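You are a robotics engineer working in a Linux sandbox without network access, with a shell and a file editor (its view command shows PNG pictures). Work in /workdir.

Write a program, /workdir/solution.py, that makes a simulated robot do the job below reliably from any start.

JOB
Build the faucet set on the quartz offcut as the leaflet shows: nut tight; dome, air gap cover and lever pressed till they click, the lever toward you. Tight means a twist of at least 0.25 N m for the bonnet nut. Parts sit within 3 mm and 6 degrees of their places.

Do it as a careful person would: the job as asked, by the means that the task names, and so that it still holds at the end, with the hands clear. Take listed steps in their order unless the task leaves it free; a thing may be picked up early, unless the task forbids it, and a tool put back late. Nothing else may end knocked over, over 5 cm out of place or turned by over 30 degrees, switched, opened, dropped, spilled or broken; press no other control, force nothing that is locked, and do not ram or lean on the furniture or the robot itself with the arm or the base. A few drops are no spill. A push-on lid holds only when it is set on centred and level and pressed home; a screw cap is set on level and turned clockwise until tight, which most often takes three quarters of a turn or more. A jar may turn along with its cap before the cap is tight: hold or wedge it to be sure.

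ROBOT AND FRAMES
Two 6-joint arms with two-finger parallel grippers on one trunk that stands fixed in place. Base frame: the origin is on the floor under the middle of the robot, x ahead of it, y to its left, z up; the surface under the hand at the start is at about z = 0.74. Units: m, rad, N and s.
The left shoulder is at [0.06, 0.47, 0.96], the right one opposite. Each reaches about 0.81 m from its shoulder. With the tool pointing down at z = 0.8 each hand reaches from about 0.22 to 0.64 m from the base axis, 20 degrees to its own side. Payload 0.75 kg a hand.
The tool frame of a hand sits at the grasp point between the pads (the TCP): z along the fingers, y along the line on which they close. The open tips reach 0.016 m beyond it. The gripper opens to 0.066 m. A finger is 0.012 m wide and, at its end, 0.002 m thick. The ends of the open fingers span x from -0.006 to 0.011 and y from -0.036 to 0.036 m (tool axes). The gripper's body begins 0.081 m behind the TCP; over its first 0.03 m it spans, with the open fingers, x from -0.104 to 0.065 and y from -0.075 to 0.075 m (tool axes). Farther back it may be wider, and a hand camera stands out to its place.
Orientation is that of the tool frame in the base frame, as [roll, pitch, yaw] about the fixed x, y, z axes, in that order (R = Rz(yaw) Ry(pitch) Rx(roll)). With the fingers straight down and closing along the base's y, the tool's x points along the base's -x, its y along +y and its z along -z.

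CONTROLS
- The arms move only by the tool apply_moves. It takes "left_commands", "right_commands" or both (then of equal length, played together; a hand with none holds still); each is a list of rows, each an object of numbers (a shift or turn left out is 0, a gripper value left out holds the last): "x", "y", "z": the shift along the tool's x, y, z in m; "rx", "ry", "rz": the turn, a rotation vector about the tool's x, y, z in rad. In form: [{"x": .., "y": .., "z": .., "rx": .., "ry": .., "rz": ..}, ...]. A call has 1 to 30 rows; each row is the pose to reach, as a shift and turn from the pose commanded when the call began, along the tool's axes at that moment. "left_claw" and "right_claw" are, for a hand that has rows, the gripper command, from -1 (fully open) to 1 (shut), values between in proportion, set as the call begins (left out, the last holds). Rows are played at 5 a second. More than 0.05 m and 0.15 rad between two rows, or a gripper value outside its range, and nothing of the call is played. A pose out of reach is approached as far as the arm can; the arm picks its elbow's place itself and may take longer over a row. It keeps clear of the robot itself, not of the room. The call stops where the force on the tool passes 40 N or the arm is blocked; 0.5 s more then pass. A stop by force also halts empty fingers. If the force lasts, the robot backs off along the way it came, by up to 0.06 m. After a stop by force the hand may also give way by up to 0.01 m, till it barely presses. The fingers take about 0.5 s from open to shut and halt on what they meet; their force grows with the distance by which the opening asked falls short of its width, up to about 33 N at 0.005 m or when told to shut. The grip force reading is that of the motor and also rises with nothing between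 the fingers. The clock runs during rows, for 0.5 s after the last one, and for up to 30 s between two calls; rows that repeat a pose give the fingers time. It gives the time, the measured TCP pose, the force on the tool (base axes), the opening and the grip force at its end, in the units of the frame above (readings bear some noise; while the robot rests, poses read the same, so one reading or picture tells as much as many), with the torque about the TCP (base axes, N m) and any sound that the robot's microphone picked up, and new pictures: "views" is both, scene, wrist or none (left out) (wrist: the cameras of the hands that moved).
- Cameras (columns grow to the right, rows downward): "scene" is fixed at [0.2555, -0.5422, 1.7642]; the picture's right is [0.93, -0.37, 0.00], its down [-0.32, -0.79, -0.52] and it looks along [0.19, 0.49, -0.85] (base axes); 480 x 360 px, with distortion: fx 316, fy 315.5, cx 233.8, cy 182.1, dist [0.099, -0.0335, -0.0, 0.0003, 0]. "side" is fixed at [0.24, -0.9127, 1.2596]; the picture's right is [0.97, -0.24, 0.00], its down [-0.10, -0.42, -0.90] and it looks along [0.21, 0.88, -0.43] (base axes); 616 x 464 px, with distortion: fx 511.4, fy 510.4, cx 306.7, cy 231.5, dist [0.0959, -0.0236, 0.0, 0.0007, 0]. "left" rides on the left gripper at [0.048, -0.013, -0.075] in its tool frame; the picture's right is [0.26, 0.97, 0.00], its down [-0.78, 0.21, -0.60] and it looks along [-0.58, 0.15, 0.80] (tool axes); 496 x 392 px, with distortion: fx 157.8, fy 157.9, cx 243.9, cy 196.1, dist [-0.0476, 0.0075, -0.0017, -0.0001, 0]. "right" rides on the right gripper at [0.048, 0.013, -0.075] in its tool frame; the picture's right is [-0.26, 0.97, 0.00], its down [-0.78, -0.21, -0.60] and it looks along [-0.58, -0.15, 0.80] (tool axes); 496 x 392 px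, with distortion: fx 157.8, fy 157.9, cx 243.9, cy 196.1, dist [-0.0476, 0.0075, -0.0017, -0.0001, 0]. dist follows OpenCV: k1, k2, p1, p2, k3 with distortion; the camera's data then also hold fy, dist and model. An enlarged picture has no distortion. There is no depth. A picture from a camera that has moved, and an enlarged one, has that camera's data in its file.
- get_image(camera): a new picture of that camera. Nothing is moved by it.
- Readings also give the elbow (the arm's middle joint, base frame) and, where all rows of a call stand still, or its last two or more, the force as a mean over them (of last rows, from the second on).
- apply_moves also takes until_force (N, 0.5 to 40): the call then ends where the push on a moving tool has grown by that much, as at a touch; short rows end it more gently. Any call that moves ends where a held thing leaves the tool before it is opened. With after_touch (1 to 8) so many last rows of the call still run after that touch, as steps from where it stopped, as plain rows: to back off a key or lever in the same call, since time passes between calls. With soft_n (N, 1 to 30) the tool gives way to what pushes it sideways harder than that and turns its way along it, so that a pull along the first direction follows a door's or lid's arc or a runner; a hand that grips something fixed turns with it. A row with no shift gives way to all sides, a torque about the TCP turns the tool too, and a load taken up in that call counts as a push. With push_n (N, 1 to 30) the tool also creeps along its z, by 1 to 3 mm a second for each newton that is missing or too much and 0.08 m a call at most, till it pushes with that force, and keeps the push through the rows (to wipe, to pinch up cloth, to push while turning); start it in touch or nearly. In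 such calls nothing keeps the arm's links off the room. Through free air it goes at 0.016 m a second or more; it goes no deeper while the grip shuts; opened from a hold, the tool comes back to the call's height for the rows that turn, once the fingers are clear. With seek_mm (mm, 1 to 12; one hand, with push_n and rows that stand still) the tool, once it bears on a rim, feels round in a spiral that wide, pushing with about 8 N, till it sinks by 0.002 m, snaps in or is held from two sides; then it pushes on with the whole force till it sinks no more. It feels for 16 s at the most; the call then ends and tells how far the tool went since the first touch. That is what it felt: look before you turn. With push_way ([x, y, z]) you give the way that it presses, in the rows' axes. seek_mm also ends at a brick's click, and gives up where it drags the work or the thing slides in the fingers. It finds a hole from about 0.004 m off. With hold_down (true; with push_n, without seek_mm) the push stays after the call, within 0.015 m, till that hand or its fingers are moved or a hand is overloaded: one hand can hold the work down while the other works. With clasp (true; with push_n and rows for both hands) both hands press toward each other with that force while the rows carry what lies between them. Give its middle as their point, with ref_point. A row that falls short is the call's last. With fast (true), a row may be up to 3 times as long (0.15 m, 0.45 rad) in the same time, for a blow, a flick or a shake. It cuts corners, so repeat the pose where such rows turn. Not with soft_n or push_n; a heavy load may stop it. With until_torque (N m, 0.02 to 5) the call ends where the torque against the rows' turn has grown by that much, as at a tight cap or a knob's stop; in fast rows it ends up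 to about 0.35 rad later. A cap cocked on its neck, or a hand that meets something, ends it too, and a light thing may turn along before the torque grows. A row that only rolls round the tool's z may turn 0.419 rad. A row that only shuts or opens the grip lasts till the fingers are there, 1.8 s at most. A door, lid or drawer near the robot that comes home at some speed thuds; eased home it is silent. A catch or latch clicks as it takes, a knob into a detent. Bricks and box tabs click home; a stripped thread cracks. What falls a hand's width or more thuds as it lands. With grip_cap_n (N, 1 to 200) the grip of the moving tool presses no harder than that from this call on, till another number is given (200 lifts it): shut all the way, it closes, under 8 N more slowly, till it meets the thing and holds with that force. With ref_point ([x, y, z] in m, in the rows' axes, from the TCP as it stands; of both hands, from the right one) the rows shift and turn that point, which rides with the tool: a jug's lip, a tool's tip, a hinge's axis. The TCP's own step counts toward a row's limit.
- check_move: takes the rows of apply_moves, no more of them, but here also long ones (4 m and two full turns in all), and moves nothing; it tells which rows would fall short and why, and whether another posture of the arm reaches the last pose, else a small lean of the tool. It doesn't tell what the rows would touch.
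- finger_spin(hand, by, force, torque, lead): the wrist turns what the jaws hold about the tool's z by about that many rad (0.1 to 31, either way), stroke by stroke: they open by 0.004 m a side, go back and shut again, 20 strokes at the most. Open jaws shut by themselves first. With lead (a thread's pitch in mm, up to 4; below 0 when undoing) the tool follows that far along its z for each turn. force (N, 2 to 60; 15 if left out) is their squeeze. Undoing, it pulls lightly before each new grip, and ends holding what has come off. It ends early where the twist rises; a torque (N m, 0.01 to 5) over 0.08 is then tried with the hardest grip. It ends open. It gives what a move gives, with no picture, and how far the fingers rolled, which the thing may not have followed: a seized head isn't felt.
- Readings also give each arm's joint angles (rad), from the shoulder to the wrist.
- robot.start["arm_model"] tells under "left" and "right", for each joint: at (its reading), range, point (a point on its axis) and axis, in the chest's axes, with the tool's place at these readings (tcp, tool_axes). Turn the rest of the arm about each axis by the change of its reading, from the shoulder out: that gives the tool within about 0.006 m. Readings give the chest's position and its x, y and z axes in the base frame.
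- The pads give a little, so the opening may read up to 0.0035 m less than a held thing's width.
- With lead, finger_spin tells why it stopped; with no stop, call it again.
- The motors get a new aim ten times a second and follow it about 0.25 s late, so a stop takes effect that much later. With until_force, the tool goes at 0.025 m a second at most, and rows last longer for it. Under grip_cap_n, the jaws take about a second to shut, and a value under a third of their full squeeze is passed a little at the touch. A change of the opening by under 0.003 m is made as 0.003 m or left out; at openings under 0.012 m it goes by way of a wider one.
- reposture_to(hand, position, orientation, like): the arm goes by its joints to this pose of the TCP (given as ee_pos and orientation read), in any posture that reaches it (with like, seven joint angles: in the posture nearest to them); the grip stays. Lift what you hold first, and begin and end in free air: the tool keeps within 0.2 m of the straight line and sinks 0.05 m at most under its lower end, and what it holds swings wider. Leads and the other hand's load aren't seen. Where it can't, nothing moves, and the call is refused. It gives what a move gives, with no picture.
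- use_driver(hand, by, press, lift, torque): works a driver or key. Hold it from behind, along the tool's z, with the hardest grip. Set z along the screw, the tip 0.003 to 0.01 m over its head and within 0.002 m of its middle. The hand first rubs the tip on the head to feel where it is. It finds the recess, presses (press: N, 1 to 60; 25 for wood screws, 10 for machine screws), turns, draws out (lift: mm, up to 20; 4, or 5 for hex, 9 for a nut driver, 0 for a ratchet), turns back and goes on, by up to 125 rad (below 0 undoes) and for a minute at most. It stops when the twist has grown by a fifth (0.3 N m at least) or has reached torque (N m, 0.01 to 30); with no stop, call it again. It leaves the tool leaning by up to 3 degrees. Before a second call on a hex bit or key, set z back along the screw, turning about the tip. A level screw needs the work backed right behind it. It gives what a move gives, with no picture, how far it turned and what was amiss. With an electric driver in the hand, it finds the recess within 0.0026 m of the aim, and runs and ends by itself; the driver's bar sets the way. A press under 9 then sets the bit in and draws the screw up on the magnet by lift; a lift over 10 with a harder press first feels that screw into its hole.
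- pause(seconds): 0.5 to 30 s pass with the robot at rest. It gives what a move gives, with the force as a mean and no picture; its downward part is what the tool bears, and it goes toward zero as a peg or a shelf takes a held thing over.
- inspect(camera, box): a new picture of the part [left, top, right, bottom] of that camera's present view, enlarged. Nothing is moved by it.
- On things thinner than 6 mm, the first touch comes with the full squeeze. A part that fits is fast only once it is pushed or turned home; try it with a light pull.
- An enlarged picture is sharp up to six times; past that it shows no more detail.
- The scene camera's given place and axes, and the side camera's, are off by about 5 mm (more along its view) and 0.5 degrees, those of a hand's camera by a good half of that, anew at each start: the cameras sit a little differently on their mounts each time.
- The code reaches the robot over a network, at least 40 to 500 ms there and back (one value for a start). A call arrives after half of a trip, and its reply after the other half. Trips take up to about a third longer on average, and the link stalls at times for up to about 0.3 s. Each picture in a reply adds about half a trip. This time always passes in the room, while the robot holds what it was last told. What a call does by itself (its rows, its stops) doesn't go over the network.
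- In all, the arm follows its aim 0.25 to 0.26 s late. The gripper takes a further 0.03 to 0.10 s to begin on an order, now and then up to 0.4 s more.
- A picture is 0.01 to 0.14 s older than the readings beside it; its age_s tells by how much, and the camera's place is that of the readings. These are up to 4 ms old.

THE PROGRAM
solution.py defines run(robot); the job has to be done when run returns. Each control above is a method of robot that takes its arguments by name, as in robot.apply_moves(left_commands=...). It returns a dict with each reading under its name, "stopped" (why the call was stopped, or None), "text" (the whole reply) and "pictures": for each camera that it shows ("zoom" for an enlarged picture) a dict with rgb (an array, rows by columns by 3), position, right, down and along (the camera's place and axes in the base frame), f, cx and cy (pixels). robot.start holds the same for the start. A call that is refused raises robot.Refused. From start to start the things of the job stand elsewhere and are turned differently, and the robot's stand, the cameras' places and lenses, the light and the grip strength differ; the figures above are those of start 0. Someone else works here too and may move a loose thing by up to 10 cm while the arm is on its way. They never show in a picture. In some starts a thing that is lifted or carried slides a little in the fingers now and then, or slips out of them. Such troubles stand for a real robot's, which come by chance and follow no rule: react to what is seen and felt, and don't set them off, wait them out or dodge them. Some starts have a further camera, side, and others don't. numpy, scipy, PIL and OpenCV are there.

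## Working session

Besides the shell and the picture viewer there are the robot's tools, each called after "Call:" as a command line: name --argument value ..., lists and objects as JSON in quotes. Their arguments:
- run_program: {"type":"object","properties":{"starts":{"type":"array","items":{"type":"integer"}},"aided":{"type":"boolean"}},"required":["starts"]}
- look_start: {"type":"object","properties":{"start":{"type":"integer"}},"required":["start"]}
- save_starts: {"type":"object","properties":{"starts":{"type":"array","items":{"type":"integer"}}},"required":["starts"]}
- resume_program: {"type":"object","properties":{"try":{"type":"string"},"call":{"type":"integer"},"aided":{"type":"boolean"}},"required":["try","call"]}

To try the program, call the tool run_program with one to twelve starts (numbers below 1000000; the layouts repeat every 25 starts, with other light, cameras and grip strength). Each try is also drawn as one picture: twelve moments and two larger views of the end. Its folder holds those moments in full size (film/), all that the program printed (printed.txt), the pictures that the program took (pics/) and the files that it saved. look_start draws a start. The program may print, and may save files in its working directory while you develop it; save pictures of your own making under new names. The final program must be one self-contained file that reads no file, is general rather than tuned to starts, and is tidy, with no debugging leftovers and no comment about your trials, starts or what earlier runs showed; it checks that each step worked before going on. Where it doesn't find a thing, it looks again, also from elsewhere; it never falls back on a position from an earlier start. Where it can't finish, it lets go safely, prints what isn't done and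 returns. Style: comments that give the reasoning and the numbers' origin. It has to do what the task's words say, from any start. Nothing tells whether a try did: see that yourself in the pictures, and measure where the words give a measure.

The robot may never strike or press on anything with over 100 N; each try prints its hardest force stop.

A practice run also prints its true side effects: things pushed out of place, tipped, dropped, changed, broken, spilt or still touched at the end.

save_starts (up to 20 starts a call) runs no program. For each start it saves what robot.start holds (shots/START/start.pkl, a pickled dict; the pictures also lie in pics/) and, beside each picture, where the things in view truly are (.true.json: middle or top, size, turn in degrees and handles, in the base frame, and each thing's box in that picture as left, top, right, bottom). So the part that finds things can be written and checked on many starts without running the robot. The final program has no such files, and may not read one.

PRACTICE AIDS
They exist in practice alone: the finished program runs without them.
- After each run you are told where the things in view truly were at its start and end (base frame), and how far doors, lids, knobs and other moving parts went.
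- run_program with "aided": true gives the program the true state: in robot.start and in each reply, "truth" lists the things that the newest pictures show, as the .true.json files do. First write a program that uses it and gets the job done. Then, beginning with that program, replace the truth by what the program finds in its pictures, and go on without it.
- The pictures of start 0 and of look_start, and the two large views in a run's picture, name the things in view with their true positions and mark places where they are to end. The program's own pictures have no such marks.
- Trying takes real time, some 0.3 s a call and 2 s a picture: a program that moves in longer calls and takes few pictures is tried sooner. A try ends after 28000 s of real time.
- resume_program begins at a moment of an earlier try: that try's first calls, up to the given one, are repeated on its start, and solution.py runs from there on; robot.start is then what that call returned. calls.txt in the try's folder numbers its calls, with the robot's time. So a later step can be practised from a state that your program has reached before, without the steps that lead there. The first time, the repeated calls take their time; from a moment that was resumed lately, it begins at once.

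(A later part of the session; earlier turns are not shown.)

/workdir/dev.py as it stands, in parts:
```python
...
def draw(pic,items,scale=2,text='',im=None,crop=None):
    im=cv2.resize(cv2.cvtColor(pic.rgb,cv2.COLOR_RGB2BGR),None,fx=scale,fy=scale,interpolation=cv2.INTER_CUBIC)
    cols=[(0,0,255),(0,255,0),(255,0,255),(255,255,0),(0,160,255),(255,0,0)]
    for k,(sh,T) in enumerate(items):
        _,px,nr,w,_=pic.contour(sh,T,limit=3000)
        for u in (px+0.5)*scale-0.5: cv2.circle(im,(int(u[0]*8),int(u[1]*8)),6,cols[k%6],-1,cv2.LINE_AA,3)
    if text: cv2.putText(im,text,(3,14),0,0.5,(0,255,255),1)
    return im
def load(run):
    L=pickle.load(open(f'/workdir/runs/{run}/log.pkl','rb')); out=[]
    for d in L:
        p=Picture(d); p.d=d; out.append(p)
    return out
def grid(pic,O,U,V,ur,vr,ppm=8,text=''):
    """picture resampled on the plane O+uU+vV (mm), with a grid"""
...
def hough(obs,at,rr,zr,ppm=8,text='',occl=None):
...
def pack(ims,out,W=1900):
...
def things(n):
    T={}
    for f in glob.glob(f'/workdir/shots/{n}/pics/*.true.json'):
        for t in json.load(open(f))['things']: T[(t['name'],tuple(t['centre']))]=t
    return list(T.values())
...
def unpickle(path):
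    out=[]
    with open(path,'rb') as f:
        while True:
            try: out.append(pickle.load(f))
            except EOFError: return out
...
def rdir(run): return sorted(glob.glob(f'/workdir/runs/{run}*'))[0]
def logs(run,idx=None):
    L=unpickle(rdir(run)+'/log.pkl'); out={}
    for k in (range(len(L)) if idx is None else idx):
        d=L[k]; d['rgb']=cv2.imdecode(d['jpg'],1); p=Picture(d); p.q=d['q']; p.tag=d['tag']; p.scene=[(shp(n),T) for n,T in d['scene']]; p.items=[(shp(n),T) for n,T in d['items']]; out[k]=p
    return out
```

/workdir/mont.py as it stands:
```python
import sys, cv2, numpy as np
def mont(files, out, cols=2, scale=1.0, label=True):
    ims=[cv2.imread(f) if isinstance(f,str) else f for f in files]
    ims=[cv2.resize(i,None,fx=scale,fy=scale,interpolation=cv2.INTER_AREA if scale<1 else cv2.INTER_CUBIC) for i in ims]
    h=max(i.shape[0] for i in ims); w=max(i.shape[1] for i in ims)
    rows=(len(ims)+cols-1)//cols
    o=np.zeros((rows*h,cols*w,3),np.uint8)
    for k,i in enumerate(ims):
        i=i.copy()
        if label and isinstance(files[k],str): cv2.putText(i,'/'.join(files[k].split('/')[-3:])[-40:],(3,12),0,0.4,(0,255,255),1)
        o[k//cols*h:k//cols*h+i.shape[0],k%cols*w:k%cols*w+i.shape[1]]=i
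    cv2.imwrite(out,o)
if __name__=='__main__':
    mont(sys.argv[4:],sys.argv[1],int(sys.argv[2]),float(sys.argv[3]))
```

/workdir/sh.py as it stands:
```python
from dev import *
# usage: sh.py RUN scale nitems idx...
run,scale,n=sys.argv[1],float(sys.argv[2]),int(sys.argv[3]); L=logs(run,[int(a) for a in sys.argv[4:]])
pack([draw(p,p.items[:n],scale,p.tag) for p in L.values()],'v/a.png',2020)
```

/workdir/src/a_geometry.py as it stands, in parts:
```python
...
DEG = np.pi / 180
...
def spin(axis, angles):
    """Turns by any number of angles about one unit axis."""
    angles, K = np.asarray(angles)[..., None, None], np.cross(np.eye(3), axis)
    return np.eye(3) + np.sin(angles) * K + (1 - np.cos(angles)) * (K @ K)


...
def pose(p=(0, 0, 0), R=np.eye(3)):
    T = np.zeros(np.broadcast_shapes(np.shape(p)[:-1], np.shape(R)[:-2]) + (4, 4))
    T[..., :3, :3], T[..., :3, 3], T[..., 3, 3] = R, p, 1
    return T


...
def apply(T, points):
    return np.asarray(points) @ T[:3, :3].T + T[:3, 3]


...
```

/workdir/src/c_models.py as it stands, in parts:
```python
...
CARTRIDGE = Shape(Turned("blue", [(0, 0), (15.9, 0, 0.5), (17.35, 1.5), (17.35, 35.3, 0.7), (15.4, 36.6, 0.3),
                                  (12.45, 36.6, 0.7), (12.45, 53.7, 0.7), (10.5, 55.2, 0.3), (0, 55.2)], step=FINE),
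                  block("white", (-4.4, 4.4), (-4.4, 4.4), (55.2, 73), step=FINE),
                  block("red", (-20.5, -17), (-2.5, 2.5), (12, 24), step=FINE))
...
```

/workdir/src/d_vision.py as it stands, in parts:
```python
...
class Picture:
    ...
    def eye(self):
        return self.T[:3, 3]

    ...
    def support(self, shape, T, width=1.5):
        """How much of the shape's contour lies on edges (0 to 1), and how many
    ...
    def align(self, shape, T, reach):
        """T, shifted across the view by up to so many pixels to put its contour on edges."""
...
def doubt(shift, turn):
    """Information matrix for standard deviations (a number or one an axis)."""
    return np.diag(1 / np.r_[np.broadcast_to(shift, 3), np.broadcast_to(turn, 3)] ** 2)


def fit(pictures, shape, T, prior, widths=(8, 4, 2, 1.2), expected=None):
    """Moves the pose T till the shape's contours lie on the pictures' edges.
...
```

```bash
cd /workdir; cat runs/012_start2/notes.txt
```

```text
[2] #0 tips support=(0.75 143) off=[-0.  -0.7 -2.8  0.4 -0.8 -2.8]
[4] #1 tips support=(0.74 147) off=[-0.9 -2.2 -0.4  4.1  6.1 -2.3]
[7] #2 calibrate support=0.48 off=[ -0.8  -1.4   0.8  13.2 -24.2 -32.5]
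[9] #3 calibrate support=0.49 off=[-2.7  4.8 -6.4 18.  23.9  2.2]
[11] #4 calibrate support=0.53 off=[ 0.4 -1.1  2.3 -0.5  1.2  1.9]
[13] #5 calibrate support=0.54 off=[ 0.5  0.8 -0.3 -1.4 -0.5 -1.5]
[15] #6 calibrate support=0.48 off=[ 0.5  0.6  0.1  1.9 -0.   4.9]
[17] #7 calibrate support=0.50 off=[-0.6  0.2 -0.7 -1.   2.2 -1. ]
[17] terms base=[-461.3  485.   152. ] deg=[-0.1 -0.   0.  -0.1  0.2 -0.   0.1 -2.3]
[20] #8 calibrate support=0.47 off=[  2.7  -1.4  -3.4 -50.8 -42.4  39. ]
[22] #9 calibrate support=0.49 off=[  1.2  -4.6  -9.1 -29.2   9.3  -7.8]
[25] #10 calibrate support=0.50 off=[-0.8  1.5 -0.  -0.4  7.7 -1.3]
[28] #11 calibrate support=0.48 off=[ 0.5  0.4 -0.2 -1.2 -4.7  0.4]
[30] #12 calibrate support=0.46 off=[-0.3 -0.6 -0.4 -0.8 -1.1 -3.8]
[32] #13 calibrate support=0.43 off=[ 0.7  0.2  0.8 -1.2 -2.1 -2.8]
[32] terms base=[-462.6 -460.8  153. ] deg=[ 0.1 -0.3 -1.   0.1  0.1  4.1  0.3  0.3]
[32] CHECKPOINT cal clock=79.00
[32] plan base ring arm=left final=True tilt=37.00
[35] #14 sight base ring support=0.71 count=306 off=[  0.8   0.1   0.8  -0.9  -4.  -19.2]
[40] #15 sight base ring support=0.72 count=284 off=[-0.1  0.4  0.2  0.3  0.6 15.4]
[42] at grasp off=[ 0.   0.5 -0.8  3.6 -4.7 -1. ]
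[43] gripped off=[ 0.5  1.2 -1.   3.5 -6.3  5.2] width=57.00 wanted=58.00 force=33.20
[45] #16 held base ring support=0.66 count=311 off=[ 0.2  1.  -0.4 -0.6 -4.4 -2.6]
[45] CHECKPOINT held_base_ring clock=98.30
[49] #17 held base ring support=0.62 count=311 off=[ 0.  -0.   0.1 -0.7 -1.5 -0.1]
[49] #18 seat base ring support=(0.51 466) slab=[ 0.1 -0.3 -0.2 -3.1 -2.5 -0.5] part=[  -1.    -0.4   84.3   10.3    2.6 1045.9]
[54] settled ok=True off=[-0.1 -0.4  0.   0.4  0.8 -3. ]
[55] #19 held base ring support=0.62 count=311 off=[ 0.   0.  -0.  -0.2  0.  -0.2]
[55] #20 seat base ring support=(0.50 463) slab=[-0.2 -0.1  0.3 -1.5 -4.3  0.6] part=[   0.    -1.    79.9    0.3    3.1 1043.4]
[56] down z=76.00 off=[ 0.   1.1 -1.2 -1.5  5.2  4. ] F=[ 2.8 -3.2  3.4]
[57] down z=72.00 off=[ 0.2  1.1 -1.2  6.5  1.2  3.6] F=[-2.9  4.   2.7]
[58] down z=68.00 off=[-0.1  0.6 -0.9  0.1  1.7  4.5] F=[ 2.2 -2.4  4.2]
[59] down z=64.00 off=[-0.2  0.2 -0.8  5.3 -0.5 -5.4] F=[ 1.6 -1.6  3.1]
[60] #21 held base ring support=0.55 count=311 off=[-0.  -0.1 -0.1  1.5 -3.8 -1.7]
[60] #22 seat base ring support=(0.51 563) slab=[ 0.1 -0.1  0.3 -1.9 -3.1  0.5] part=[  -0.6   -0.5   63.8   -0.3   -4.5 1042.3]
[61] down z=52.00 off=[-0.   1.2 -1.3 -0.9 -3.6  0.9] F=[ 1.9 -3.1  4.2]
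[62] down z=40.00 off=[ 0.1  0.7 -0.8  1.1  2.3 -0.3] F=[-10.8  13.    1.1]
[63] down z=28.00 off=[ 0.1  0.4 -0.6 -3.9  1.9  3.8] F=[ 1.7 -2.5  3. ]
[64] down z=16.00 off=[ 0.1  0.4 -1.3 -0.   0.5 -0.2] F=[ 1.6 -0.3  3.5]
[65] down z=5.00 off=[ 0.1  0.6 -0.8 -1.4  1.4 -1.4] F=[ 1.  -1.1  3.7]
[66] #23 held base ring support=0.37 count=310 off=[ 0.5 -0.   0.   0.2 20.9  0.3]
[66] #24 seat base ring support=(0.48 229) slab=[ 1.1 -0.4  0.2 -1.3  2.2 -2.1] part=[  -1.9    0.3    4.3   14.7    7.2 1048.4]
[69] #25 sight base ring support=0.49 count=205 off=[  0.1   0.1  -4.5  -7.6 -12.6 -19.5]
[69] final T=[-0.7 -0.   0.1]
[69] CHECKPOINT done_base_ring clock=127.50
[69] plan lower bearing ring arm=left final=True tilt=37.00
[71] #26 sight lower bearing ring support=0.69 count=372 off=[  1.   -0.1  -0.3  -2.4  -1.5 -26.3]
[74] #27 sight lower bearing ring support=0.67 count=355 off=[ 0.1  0.1  0.5  1.1 -0.9 12.2]
[76] at grasp off=[ 0.4  0.8 -0.4 -1.4 -2.   2.7]
[77] gripped off=[ 0.4  0.9 -0.5 -1.4 -2.   2.7] width=50.80 wanted=54.00 force=33.30
[79] #28 held lower bearing ring support=0.56 count=364 off=[ -0.2   1.1  -0.8  27.8   2.  -21.8]
[79] CHECKPOINT held_lower_bearing_ring clock=143.60
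[84] #29 held lower bearing ring support=0.50 count=363 off=[ 0.  -0.1 -0.  -2.9 -5.3  0.5]
[84] #30 seat lower bearing ring support=(0.52 508) slab=[ 0.1  0.2  0.1 -2.7 -4.7  0.4] part=[ -0.   -0.3  84.4   5.3  -0.7 525. ]
[90] settled ok=False off=[-1.   0.6 -2.6  6.2  5.7 -5. ]
[91] #31 held lower bearing ring support=0.54 count=364 off=[ 0.   0.1 -0.   0.   2.4 -0.5]
[91] #32 seat lower bearing ring support=(0.53 495) slab=[-0.1  0.2  0.6 -1.  -4.2  1.6] part=[ -1.5   0.1  77.3   7.7   5.4 517.9]
[92] down z=76.00 off=[ 1.1 -0.1 -0.1 -5.6 -7.   0.8] F=[ 9.3 -9.5  1.2]
[93] down z=72.00 off=[ 0.2  0.5  1.9  0.7 -0.5 -1.9] F=[-10.8  12.5   2.5]
[94] down z=68.00 off=[ 0.3  0.6 -1.3 -1.3 -4.3 -2.6] F=[0.6 1.3 4.5]
[95] down z=64.00 off=[ 0.4  0.4  0.1  5.   2.1 -1.2] F=[-10.1  12.9   0.1]
[96] #33 held lower bearing ring support=0.30 count=378 off=[  -2.2    0.7   -2.2   -1.  -148.2    0.3]
[96] #34 seat lower bearing ring support=(0.50 527) slab=[ 0.2  0.  -0.2 -4.1 -3.8 -1.4] part=[   0.3    0.2   68.2 -120.8  -76.3  519.2]
[97] down z=52.00 off=[ 1.3 -0.1  5.  -5.  -4.4 -4.6] F=[-13.   13.1   1.9]
[98] down z=40.00 off=[ 1.9  0.5  0.6 -2.6 -7.1  3.4] F=[-0.8  1.3  3.5]
[99] down z=28.00 off=[ 1.5  0.1  1.3 -4.8 -7.7 -5.1] F=[-9.  10.6  2.1]
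[100] down z=16.00 off=[ 1.4 -0.   2.3 -4.  -7.1 -0. ] F=[-9.7 12.4  5.2]
[101] #35 held lower bearing ring support=0.25 count=368 off=[  1.6  -0.5   2.6  -4.  117.9   4.7]
[101] #36 seat lower bearing ring support=(0.54 185) slab=[-0.5  0.5  0.3  0.7 -2.5  7. ] part=[  1.   -1.2  15.8  98.4  47.3 519.6]
[104] #37 sight lower bearing ring support=0.42 count=223 off=[ -0.8   0.5  -6.9 -63.8 -44.  -11.8]
[104] final T=[-0.4 -0.2  9.2]
[104] CHECKPOINT done_lower_bearing_ring clock=175.90
[104] plan spout arm=left final=True tilt=44.00
[106] #38 sight spout support=0.63 count=241 off=[  1.3  -2.2  -2.1 -11.3  -3.2  24.2]
[109] #39 sight spout support=0.52 count=283 off=[-0.1  0.4  0.6 25.3 14.2 -9.9]
[110] at grasp off=[ 0.3  0.   1.3  2.5  5.2 -3.6]
[111] gripped off=[ 0.5 -0.2  1.3  2.5  5.2 -3.6] width=53.20 wanted=54.00 force=33.20
[113] #40 held spout support=0.49 count=287 off=[  -5.9    0.6    5.1  117.7 -235.7  145.6]
[113] CHECKPOINT held_spout clock=191.50
[118] #41 held spout support=0.08 count=183 off=[  1.   -0.1  -0.2   7.4  97.6 -19.5]
[118] #42 seat spout support=(0.52 608) slab=[ 1.3 -1.3  0.4  1.2 -8.4 -0. ] part=[   4.6   26.2   92.5  -42.1   87.2 -749. ]
[124] settled ok=False off=[ 0.7 -0.  -2.1  4.2 -6.  -4.2]
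[125] #43 held spout support=0.06 count=241 off=[ -1.2  -0.8   1.5  -8.3  -1.4 -24.9]
[125] #44 seat spout support=(0.55 388) slab=[ 0.3 -0.7  0.1  1.  -7.9 -0.1] part=[   3.6   -2.1   77.8   -0.4   -8.7 -764.6]
[126] down z=76.00 off=[ 5.1 -0.2  0.1  2.5 -8.8 21.5] F=[-8.2 11.8 -5. ]
[127] down z=72.00 off=[ 5.5 -0.7  4.6 -3.5 -5.7 26.8] F=[-5.   7.  -0.3]
[128] down z=68.00 off=[  5.2  -1.    8.6  -4.6 -12.7  28.8] F=[ 7.2 -9.7  9.1]
[129] down z=64.00 off=[  5.3  -1.   12.8  -4.9 -14.6  28.8] F=[  8.1 -10.6   7.6]
[130] #45 held spout support=0.06 count=248 off=[ -1.   -0.1   4.8 -30.2  57.6 -20.5]
[130] #46 seat spout support=(0.52 435) slab=[ 0.5 -0.8  0.   1.2 -6.4  1.5] part=[   9.6   -1.7   74.    -3.    41.9 -722.1]
[131] #47 held spout support=0.09 count=247 off=[ -0.5  -0.    1.2  -6.3 -38.  -11.2]
[131] #48 seat spout support=(0.52 421) slab=[ 0.4 -0.7  0.2  1.  -5.4  1.2] part=[  10.7   -1.9   73.2    6.3    2.9 -710. ]
[134] #49 sight spout support=0.14 count=297 off=[  6.5  -3.8   5.8 -96.1  52.3  21.5]
[134] final T=[17.3 -6.5 79.2]
[134] CHECKPOINT done_spout clock=216.80
[134] plan upper bearing ring arm=left final=True tilt=37.00
[135]    -> stopped=stopped in row 18 (left hand): the arm was blocked; the commanded pose is now the measured one sound=[]
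```

View /workdir/runs/012_start2/film.png

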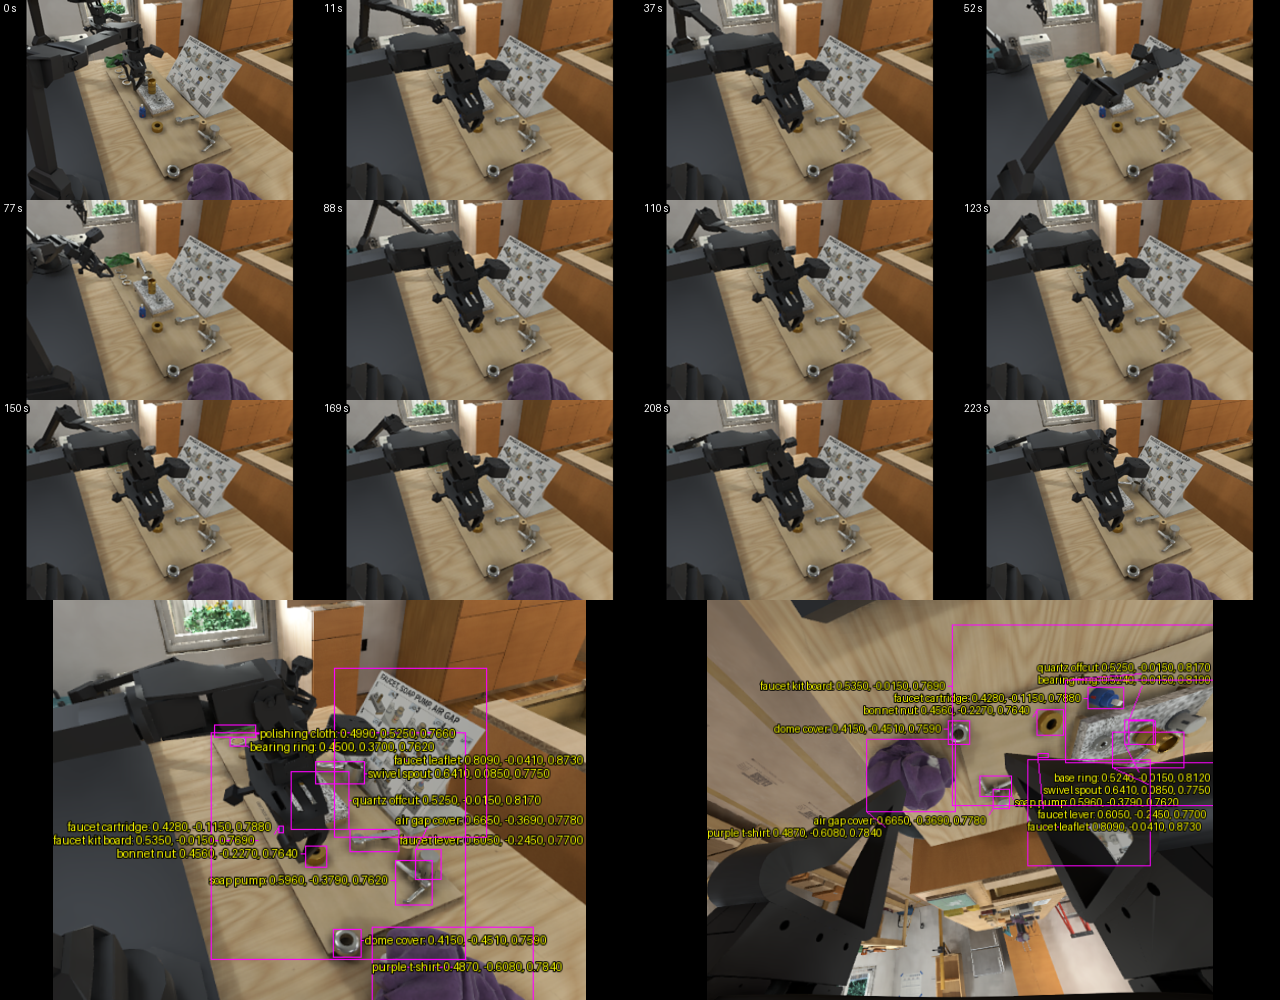

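```bash
cd /workdir; python3 sh.py 012 1 1 15 16 20 33 35 37 38 39 40 41 43 49
```

```text
(no output)
```

View /workdir/v/a.png

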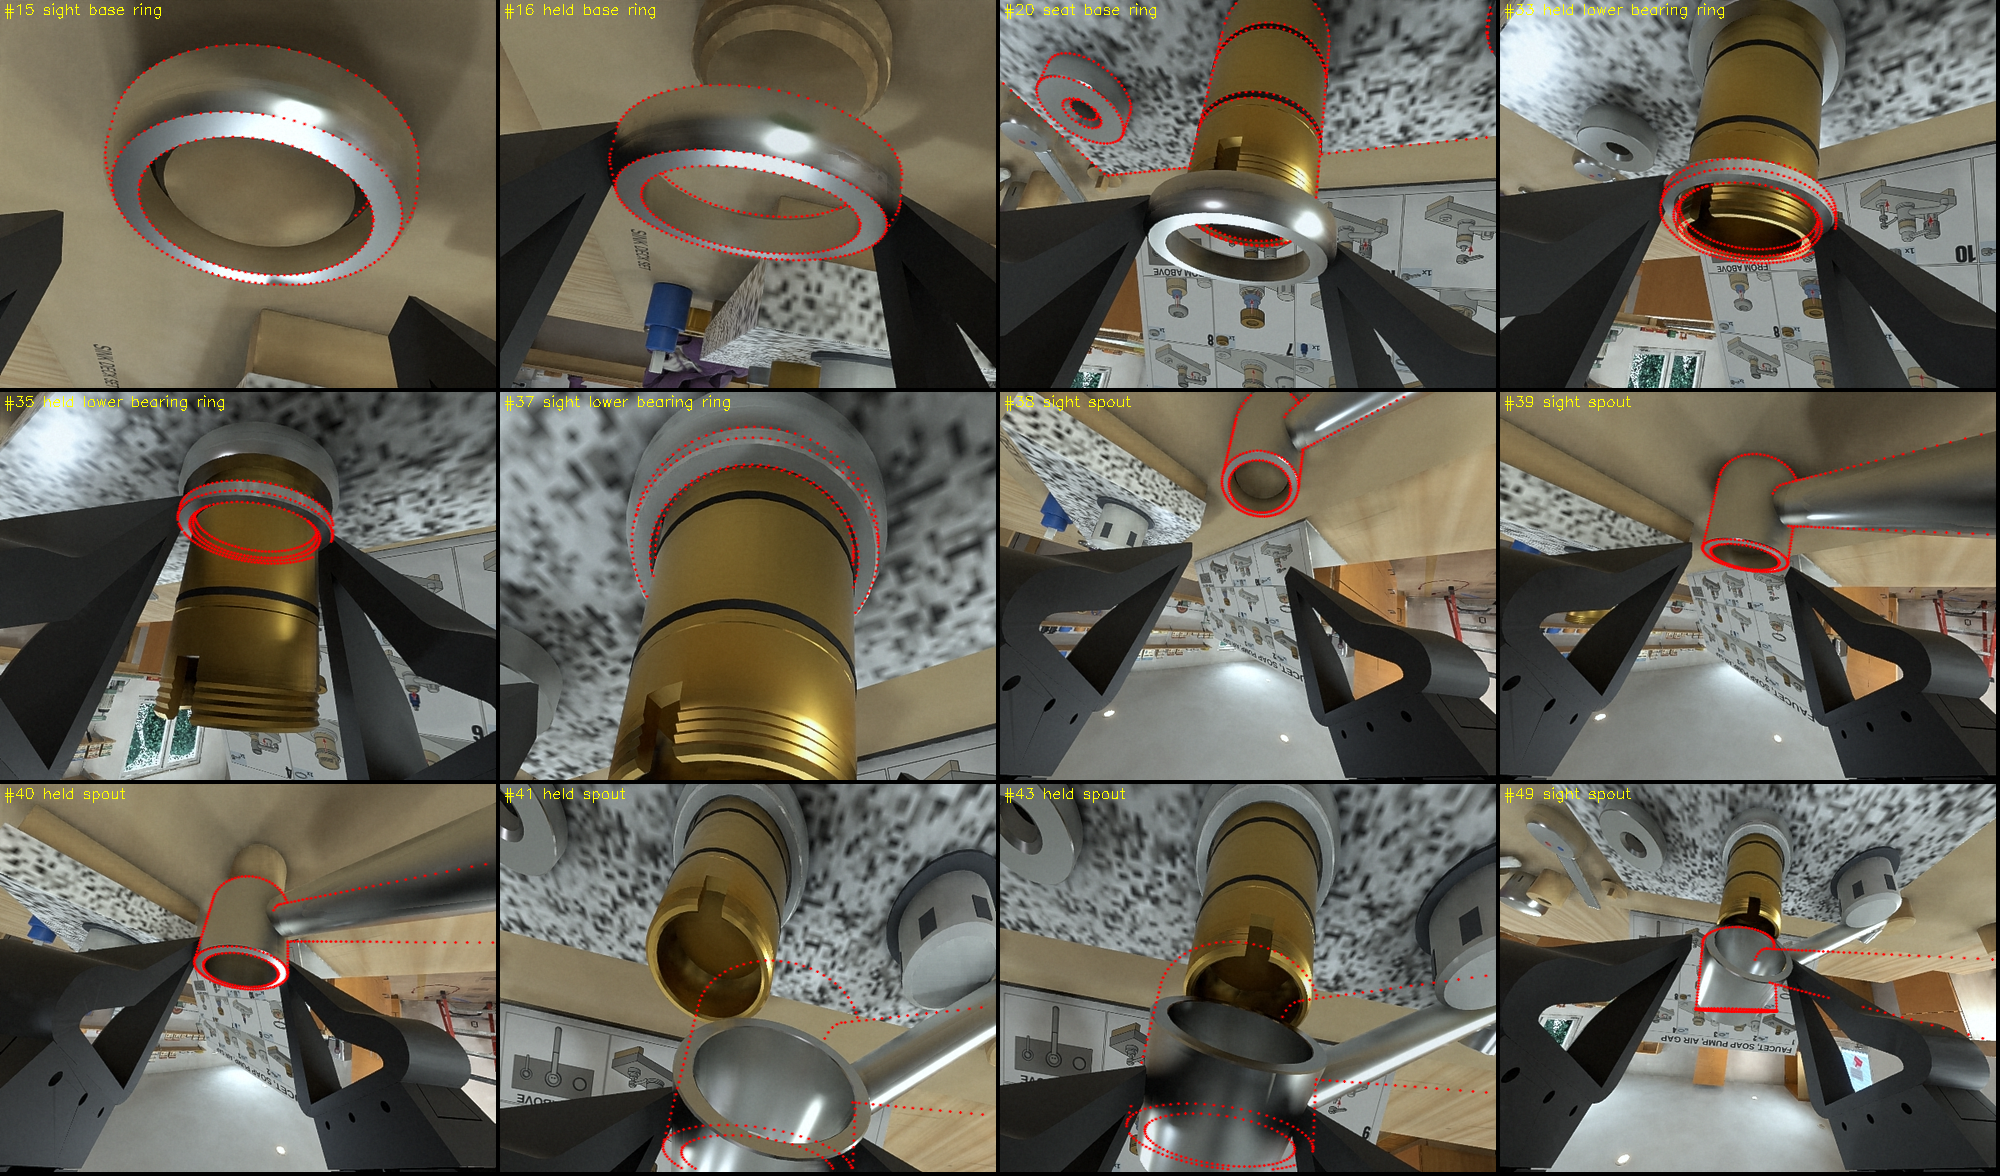

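```bash
cd /workdir; cat > t2.py <<'E'
from dev import *
C=unpickle(rdir('012')+'/calls.pkl'); last=0; A=[];B=[]
for n,name,kw,r,t in C:
    if name=='inspect': B.append(t)
    else: A.append((r['clock']-last,t,len(kw.get('left_commands',kw.get('right_commands',[]))))); last=r['clock']
A=np.array(A); print(np.mean(B),len(B),A.sum(0),np.linalg.lstsq(np.c_[A[:,0],np.ones(len(A))],A[:,1],rcond=None)[0]); print(C[50][3]['text']); print(C[54][3])
L=logs('012',[42,44,37,20,36]); I=np.eye(4)
ims=[]
for k in (42,44,20):
    p=L[k]; S=p.items[0][1]; ims.append(grid(p,apply(S,[-0.0211,0,0]),-Y,Z,(-15,15),(45,85),10,f'{k} x=-21.1'))
p=L[42]; S=p.items[0][1]
ims.append(hough([(L[k],L[k].items[0][1]) for k in (42,44)],(0,0,0),(8,25),(20,80),8,'bore'))
ims.append(grid(p,apply(S,[0,0,0.076]),-Y,X,(-25,25),(-25,25),10,'top'))
ims.append(grid(p,apply(S,[0,0,0]),-Y,Z,(-25,25),(20,90),6,'x=0'))
pack(ims,'v/a.png')
E
python3 t2.py
```

```text
1.2031700422889309 38 [223.2   614.205 693.   ] [1.453 2.989]
clock: 108.6
left_ee_pos: [0.5179, -0.0153, 0.8967]
left_orientation: [3.107, 0.642, 2.56]
left_ft_force: [4.5, -7.1, 0.8]
left_moment: [0.1, 0.12, 0.14]
left_width: 0.057
left_gripper_force: 32.6
left_joint angles: [0.876, 0.824, 0.0, 0.962, -0.304, 0.768, 0.461]
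left_elbow: [0.227, 0.2699, 1.1201]
right_ee_pos: [0.3102, -0.4695, 1.0831]
right_orientation: [-3.136, 0.15, -3.14]
right_ft_force: [1.3, 0.7, -1.0]
right_moment: [0.02, -0.03, -0.09]
right_width: 0.0661
right_gripper_force: 0.1
right_joint angles: [0.007, -0.456, 0.0, 1.943, -0.007, 1.506, 0.007]
right_elbow: [-0.0182, -0.4709, 1.2561]
left joints allow a turn about the tool's z of: [3.491, -2.618]
chest position: [0.0001, -0.0, 0.96]
chest axes: [[1.0, 0.0, 0.0], [0.0, 1.0, 0.0], [0.0, 0.0, 1.0]]
{'stopped': None, 'text': '1.90 times; it has an f, cx and cy of its own', '1.90 times; it has an f, cx and cy of its own': ''}
bore (17.8,75.0:1.00) (18.8,76.8:0.84) (21.5,47.5:0.81) (20.8,48.2:0.80) (20.3,76.8:0.71) (21.3,21.0:0.69) (21.3,75.2:0.66) (22.0,72.5:0.57) (21.8,71.2:0.54) (22.3,21.0:0.53) (21.0,58.0:0.49) (18.0,41.2:0.48) (21.3,68.5:0.47) (21.8,53.8:0.45)
```

View /workdir/v/a.png

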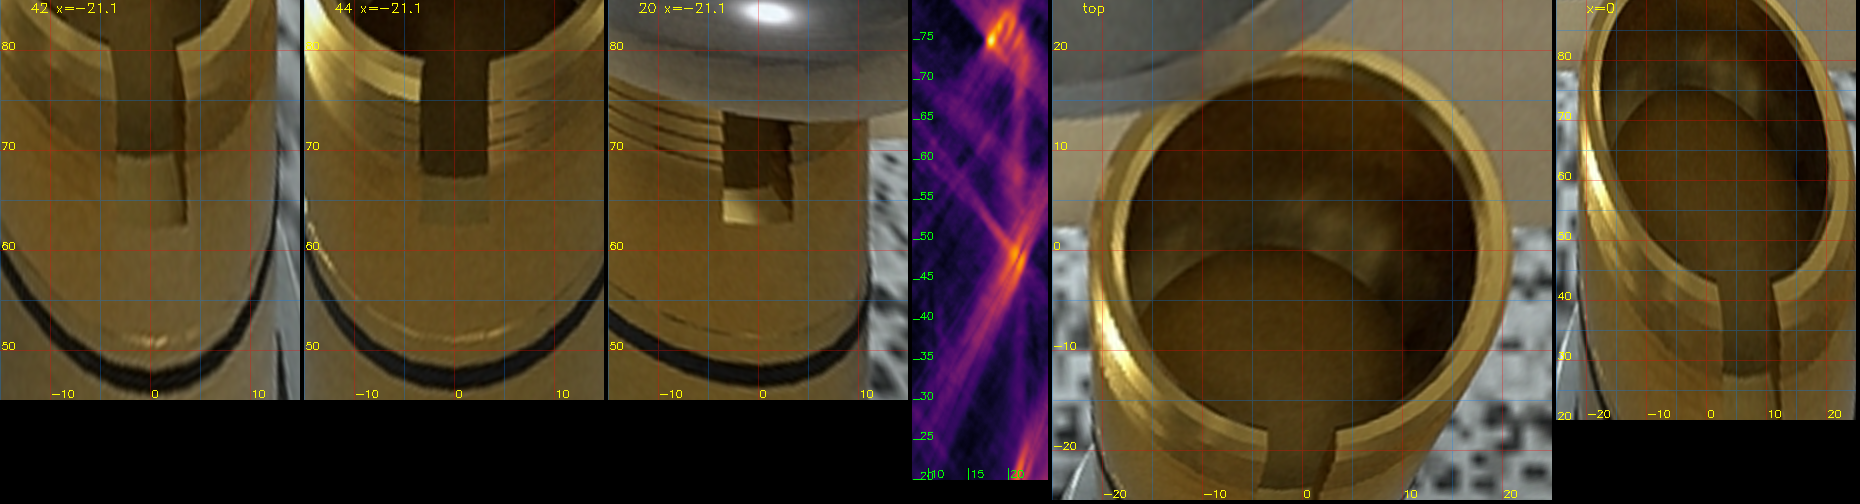

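```bash
cd /workdir; cat > t2.py <<'E'
from dev import *
C=unpickle(rdir('012')+'/calls.pkl'); last=0; o=''
for n,name,kw,r,t in C[:110]:
    if name=='inspect': o+=f'pic:{t:.1f} '
    else: o+=f"({len(kw.get('left_commands',kw.get('right_commands',[])))}r {r['clock']-last:.1f}s {t:.1f}) "; last=r['clock']
print(o)
E
python3 t2.py; ls -la --time-style=full-iso runs/012_start2 | head -30
```

```text
(0r 4.1s 5.4) pic:0.9 (0r 0.9s 1.3) pic:1.1 (10r 2.9s 4.6) (10r 2.6s 3.7) pic:1.5 (19r 6.5s 11.1) pic:1.5 (6r 3.8s 7.3) pic:1.3 (26r 7.9s 10.3) pic:1.3 (19r 4.7s 6.5) pic:1.2 (12r 3.3s 5.3) pic:1.5 (20r 5.0s 8.5) (15r 3.6s 5.9) pic:1.4 (19r 6.4s 9.5) pic:1.4 (30r 8.3s 13.5) (6r 1.8s 3.5) pic:0.9 (30r 8.3s 12.2) (4r 1.4s 3.0) pic:1.0 (21r 5.1s 8.9) pic:1.2 (8r 2.4s 4.7) pic:1.0 (8r 3.0s 4.1) (19r 4.5s 6.4) pic:0.7 (4r 1.5s 2.1) (3r 1.1s 2.2) (3r 1.2s 1.7) (2r 1.0s 1.5) pic:0.8 (7r 2.1s 3.5) (3r 1.2s 4.5) (5r 1.7s 8.8) (7r 2.0s 6.5) pic:0.9 (20r 5.1s 15.0) (3r 1.1s 4.6) (4r 1.4s 4.1) pic:1.0 (2r 1.3s 3.4) (4r 1.4s 3.5) (2r 0.9s 3.0) (2r 1.0s 3.0) (2r 1.0s 2.0) pic:0.9 (3r 1.3s 3.3) (3r 1.2s 5.2) (3r 1.1s 7.2) (2r 1.0s 5.0) pic:1.7 (5r 1.7s 8.4) (3r 1.2s 5.4) (6r 1.7s 7.6) (4r 1.4s 8.2) (4r 1.3s 8.0) pic:1.8 (3r 1.6s 8.5) (10r 2.5s 6.9) pic:1.1 (23r 7.0s 18.5) pic:1.4 (4r 1.6s 3.7) (3r 1.1s 3.1) pic:1.0 (5r 1.7s 3.0) (3r 1.2s 2.0) (5r 1.8s 8.3) (6r 1.7s 8.4) pic:1.1 (17r 4.5s 15.4) (3r 1.2s 3.3) (2r 0.9s 3.0) (4r 1.4s 4.9) pic:1.2 (5r 1.8s 5.0) (2r 0.9s 2.5) (2r 1.0s 2.3) (3r 1.1s 2.9) (3r 1.2s 3.0) (3r 1.2s 4.1) pic:1.5 (5r 1.7s 5.6) (5r 1.7s 8.3) (4r 1.3s 5.2) (2r 1.0s 4.1) pic:1.2 (9r 2.6s 11.6) (7r 1.9s 12.4) (4r 1.4s 7.8) (5r 1.6s 10.2) pic:1.3 (3r 1.3s 4.0) (10r 2.6s 4.5) pic:1.0 (20r 6.1s 9.4) pic:1.4 (5r 1.7s 2.6) (2r 1.0s 1.4) pic:0.9 (5r 1.7s 2.5) 
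total 34784
drwxr-xr-x  4 agent agent     4096 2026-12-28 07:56:37.140598117 +0000 .
drwxr-xr-x 18 agent agent     4096 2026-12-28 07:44:49.984568290 +0000 ..
-rw-r--r--  1 agent agent   239689 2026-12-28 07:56:22.216597487 +0000 calls.pkl
-rw-r--r--  1 agent agent     2932 1970-01-01 00:00:00.000000000 +0000 calls.txt
-rw-r--r--  1 agent agent  2568950 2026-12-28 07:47:33.232703329 +0000 cp_cal.pkl
-rw-r--r--  1 agent agent  2569203 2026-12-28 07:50:18.338656762 +0000 cp_done_base_ring.pkl
-rw-r--r--  1 agent agent  2569203 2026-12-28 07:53:18.854741107 +0000 cp_done_lower_bearing_ring.pkl
-rw-r--r--  1 agent agent  2569203 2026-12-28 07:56:06.448065969 +0000 cp_done_spout.pkl
-rw-r--r--  1 agent agent  2569176 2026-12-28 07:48:18.323958981 +0000 cp_held_base_ring.pkl
-rw-r--r--  1 agent agent  2569176 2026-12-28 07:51:11.149986205 +0000 cp_held_lower_bearing_ring.pkl
-rw-r--r--  1 agent agent  2569176 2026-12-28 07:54:02.976038635 +0000 cp_held_spout.pkl
drwxr-xr-x  2 agent agent     4096 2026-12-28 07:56:36.784598102 +0000 film
-rw-r--r--  1 agent agent  1361197 1970-01-01 00:00:00.000000000 +0000 film.png
-rw-r--r--  1 agent agent 15893336 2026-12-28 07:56:06.444596822 +0000 log.pkl
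-rw-r--r--  1 agent agent     7719 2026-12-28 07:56:22.216597487 +0000 notes.txt
drwxr-xr-x  2 agent agent     4096 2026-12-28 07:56:06.336005759 +0000 pics
-rw-r--r--  1 agent agent      710 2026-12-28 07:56:22.220597488 +0000 printed.txt
-rw-r--r--  1 agent agent    65616 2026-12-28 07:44:49.992715811 +0000 solution.py
```

```bash
cd /workdir; cat > t2.py <<'E'
from dev import *
for run in ('005_start0',):
    L=load(run); print([(k,p.d['tag']) for k,p in enumerate(L)])
    ims=[draw(p,[],1,f"{k} {p.d['tag']}") for k,p in enumerate(L) if any(s in p.d['tag'] for s in('cart','lever'))]
    pack(ims[:12],'v/a.png',2020)
E
python3 t2.py
```

```text
[(0, 'station'), (1, 'station'), (2, 'station'), (3, 'station'), (4, 'station'), (5, 'station'), (6, 'body'), (7, 'gap'), (8, 'base ring'), (9, 'base ring_wide'), (10, 'base ring'), (11, 'bearing ring'), (12, 'bearing ring_wide'), (13, 'bearing ring'), (14, 'spout'), (15, 'spout'), (16, 'spout'), (17, 'station'), (18, 'station'), (19, 'station'), (20, 'station'), (21, 'station'), (22, 'station'), (23, 'flange'), (24, 'faucet cartridge'), (25, 'faucet cartridge_wide'), (26, 'faucet cartridge'), (27, 'bonnet nut'), (28, 'bonnet nut_wide'), (29, 'bonnet nut'), (30, 'dome cover'), (31, 'dome cover_wide'), (32, 'dome cover'), (33, 'soap pump'), (34, 'soap pump_wide'), (35, 'soap pump'), (36, 'faucet lever'), (37, 'faucet lever_wide'), (38, 'faucet lever'), (39, 'air gap cover'), (40, 'air gap cover_wide'), (41, 'air gap cover')]
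```

View /workdir/v/a.png

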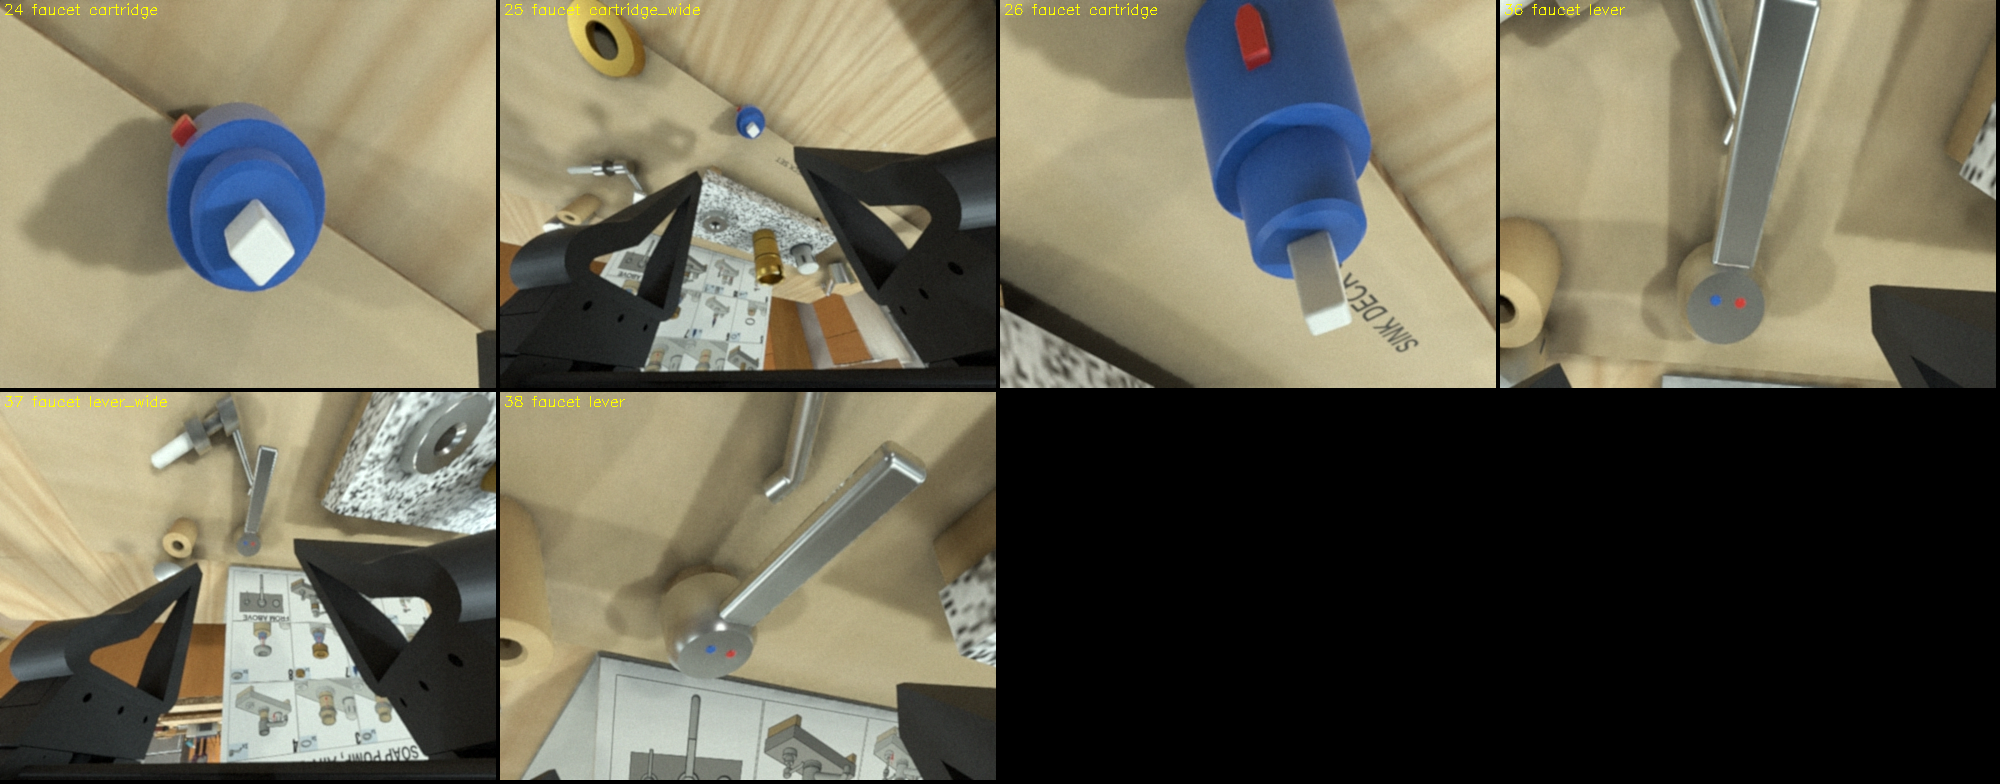

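```bash
cd /workdir; cat > t2.py <<'E'
from dev import *
L=load('005_start0'); t=[t for t in things(0) if t['name']=='faucet cartridge'][0]; print(t)
ims=[]
for k in (26,24):
    p=L[k]; R=spin(Z,(t['yaw']+90)*DEG); T=pose(np.array(t['centre'])-R@CARTRIDGE.middle,R)
    T=p.align(CARTRIDGE,T,90); T,_=fit([p],CARTRIDGE,T,doubt(.02,.1),(16,12,8,6,4,3,2,1.2)); print(p.support(CARTRIDGE,T))
    ims+=[draw(p,[(CARTRIDGE,T)],1),grid(p,apply(T,[-0.0205,0,0]),-T[:3,1],T[:3,2],(-15,15),(5,45),10,'key'),grid(p,apply(T,[0,0,.073]),-T[:3,1],T[:3,0],(-15,15),(-15,15),10,'stem')]
pack(ims,'v/a.png',2020)
E
python3 t2.py
```

```text
{'name': 'faucet cartridge', 'centre': [0.378, -0.137, 0.788], 'size': [0.035, 0.038, 0.073], 'yaw': -14.0, 'tilt': 0, 'foot_top_z': [0.752, 0.825], 'box': [86, 80, 131, 106]}
(0.528182604015193, 391)
(0.5381962104548286, 412)
```

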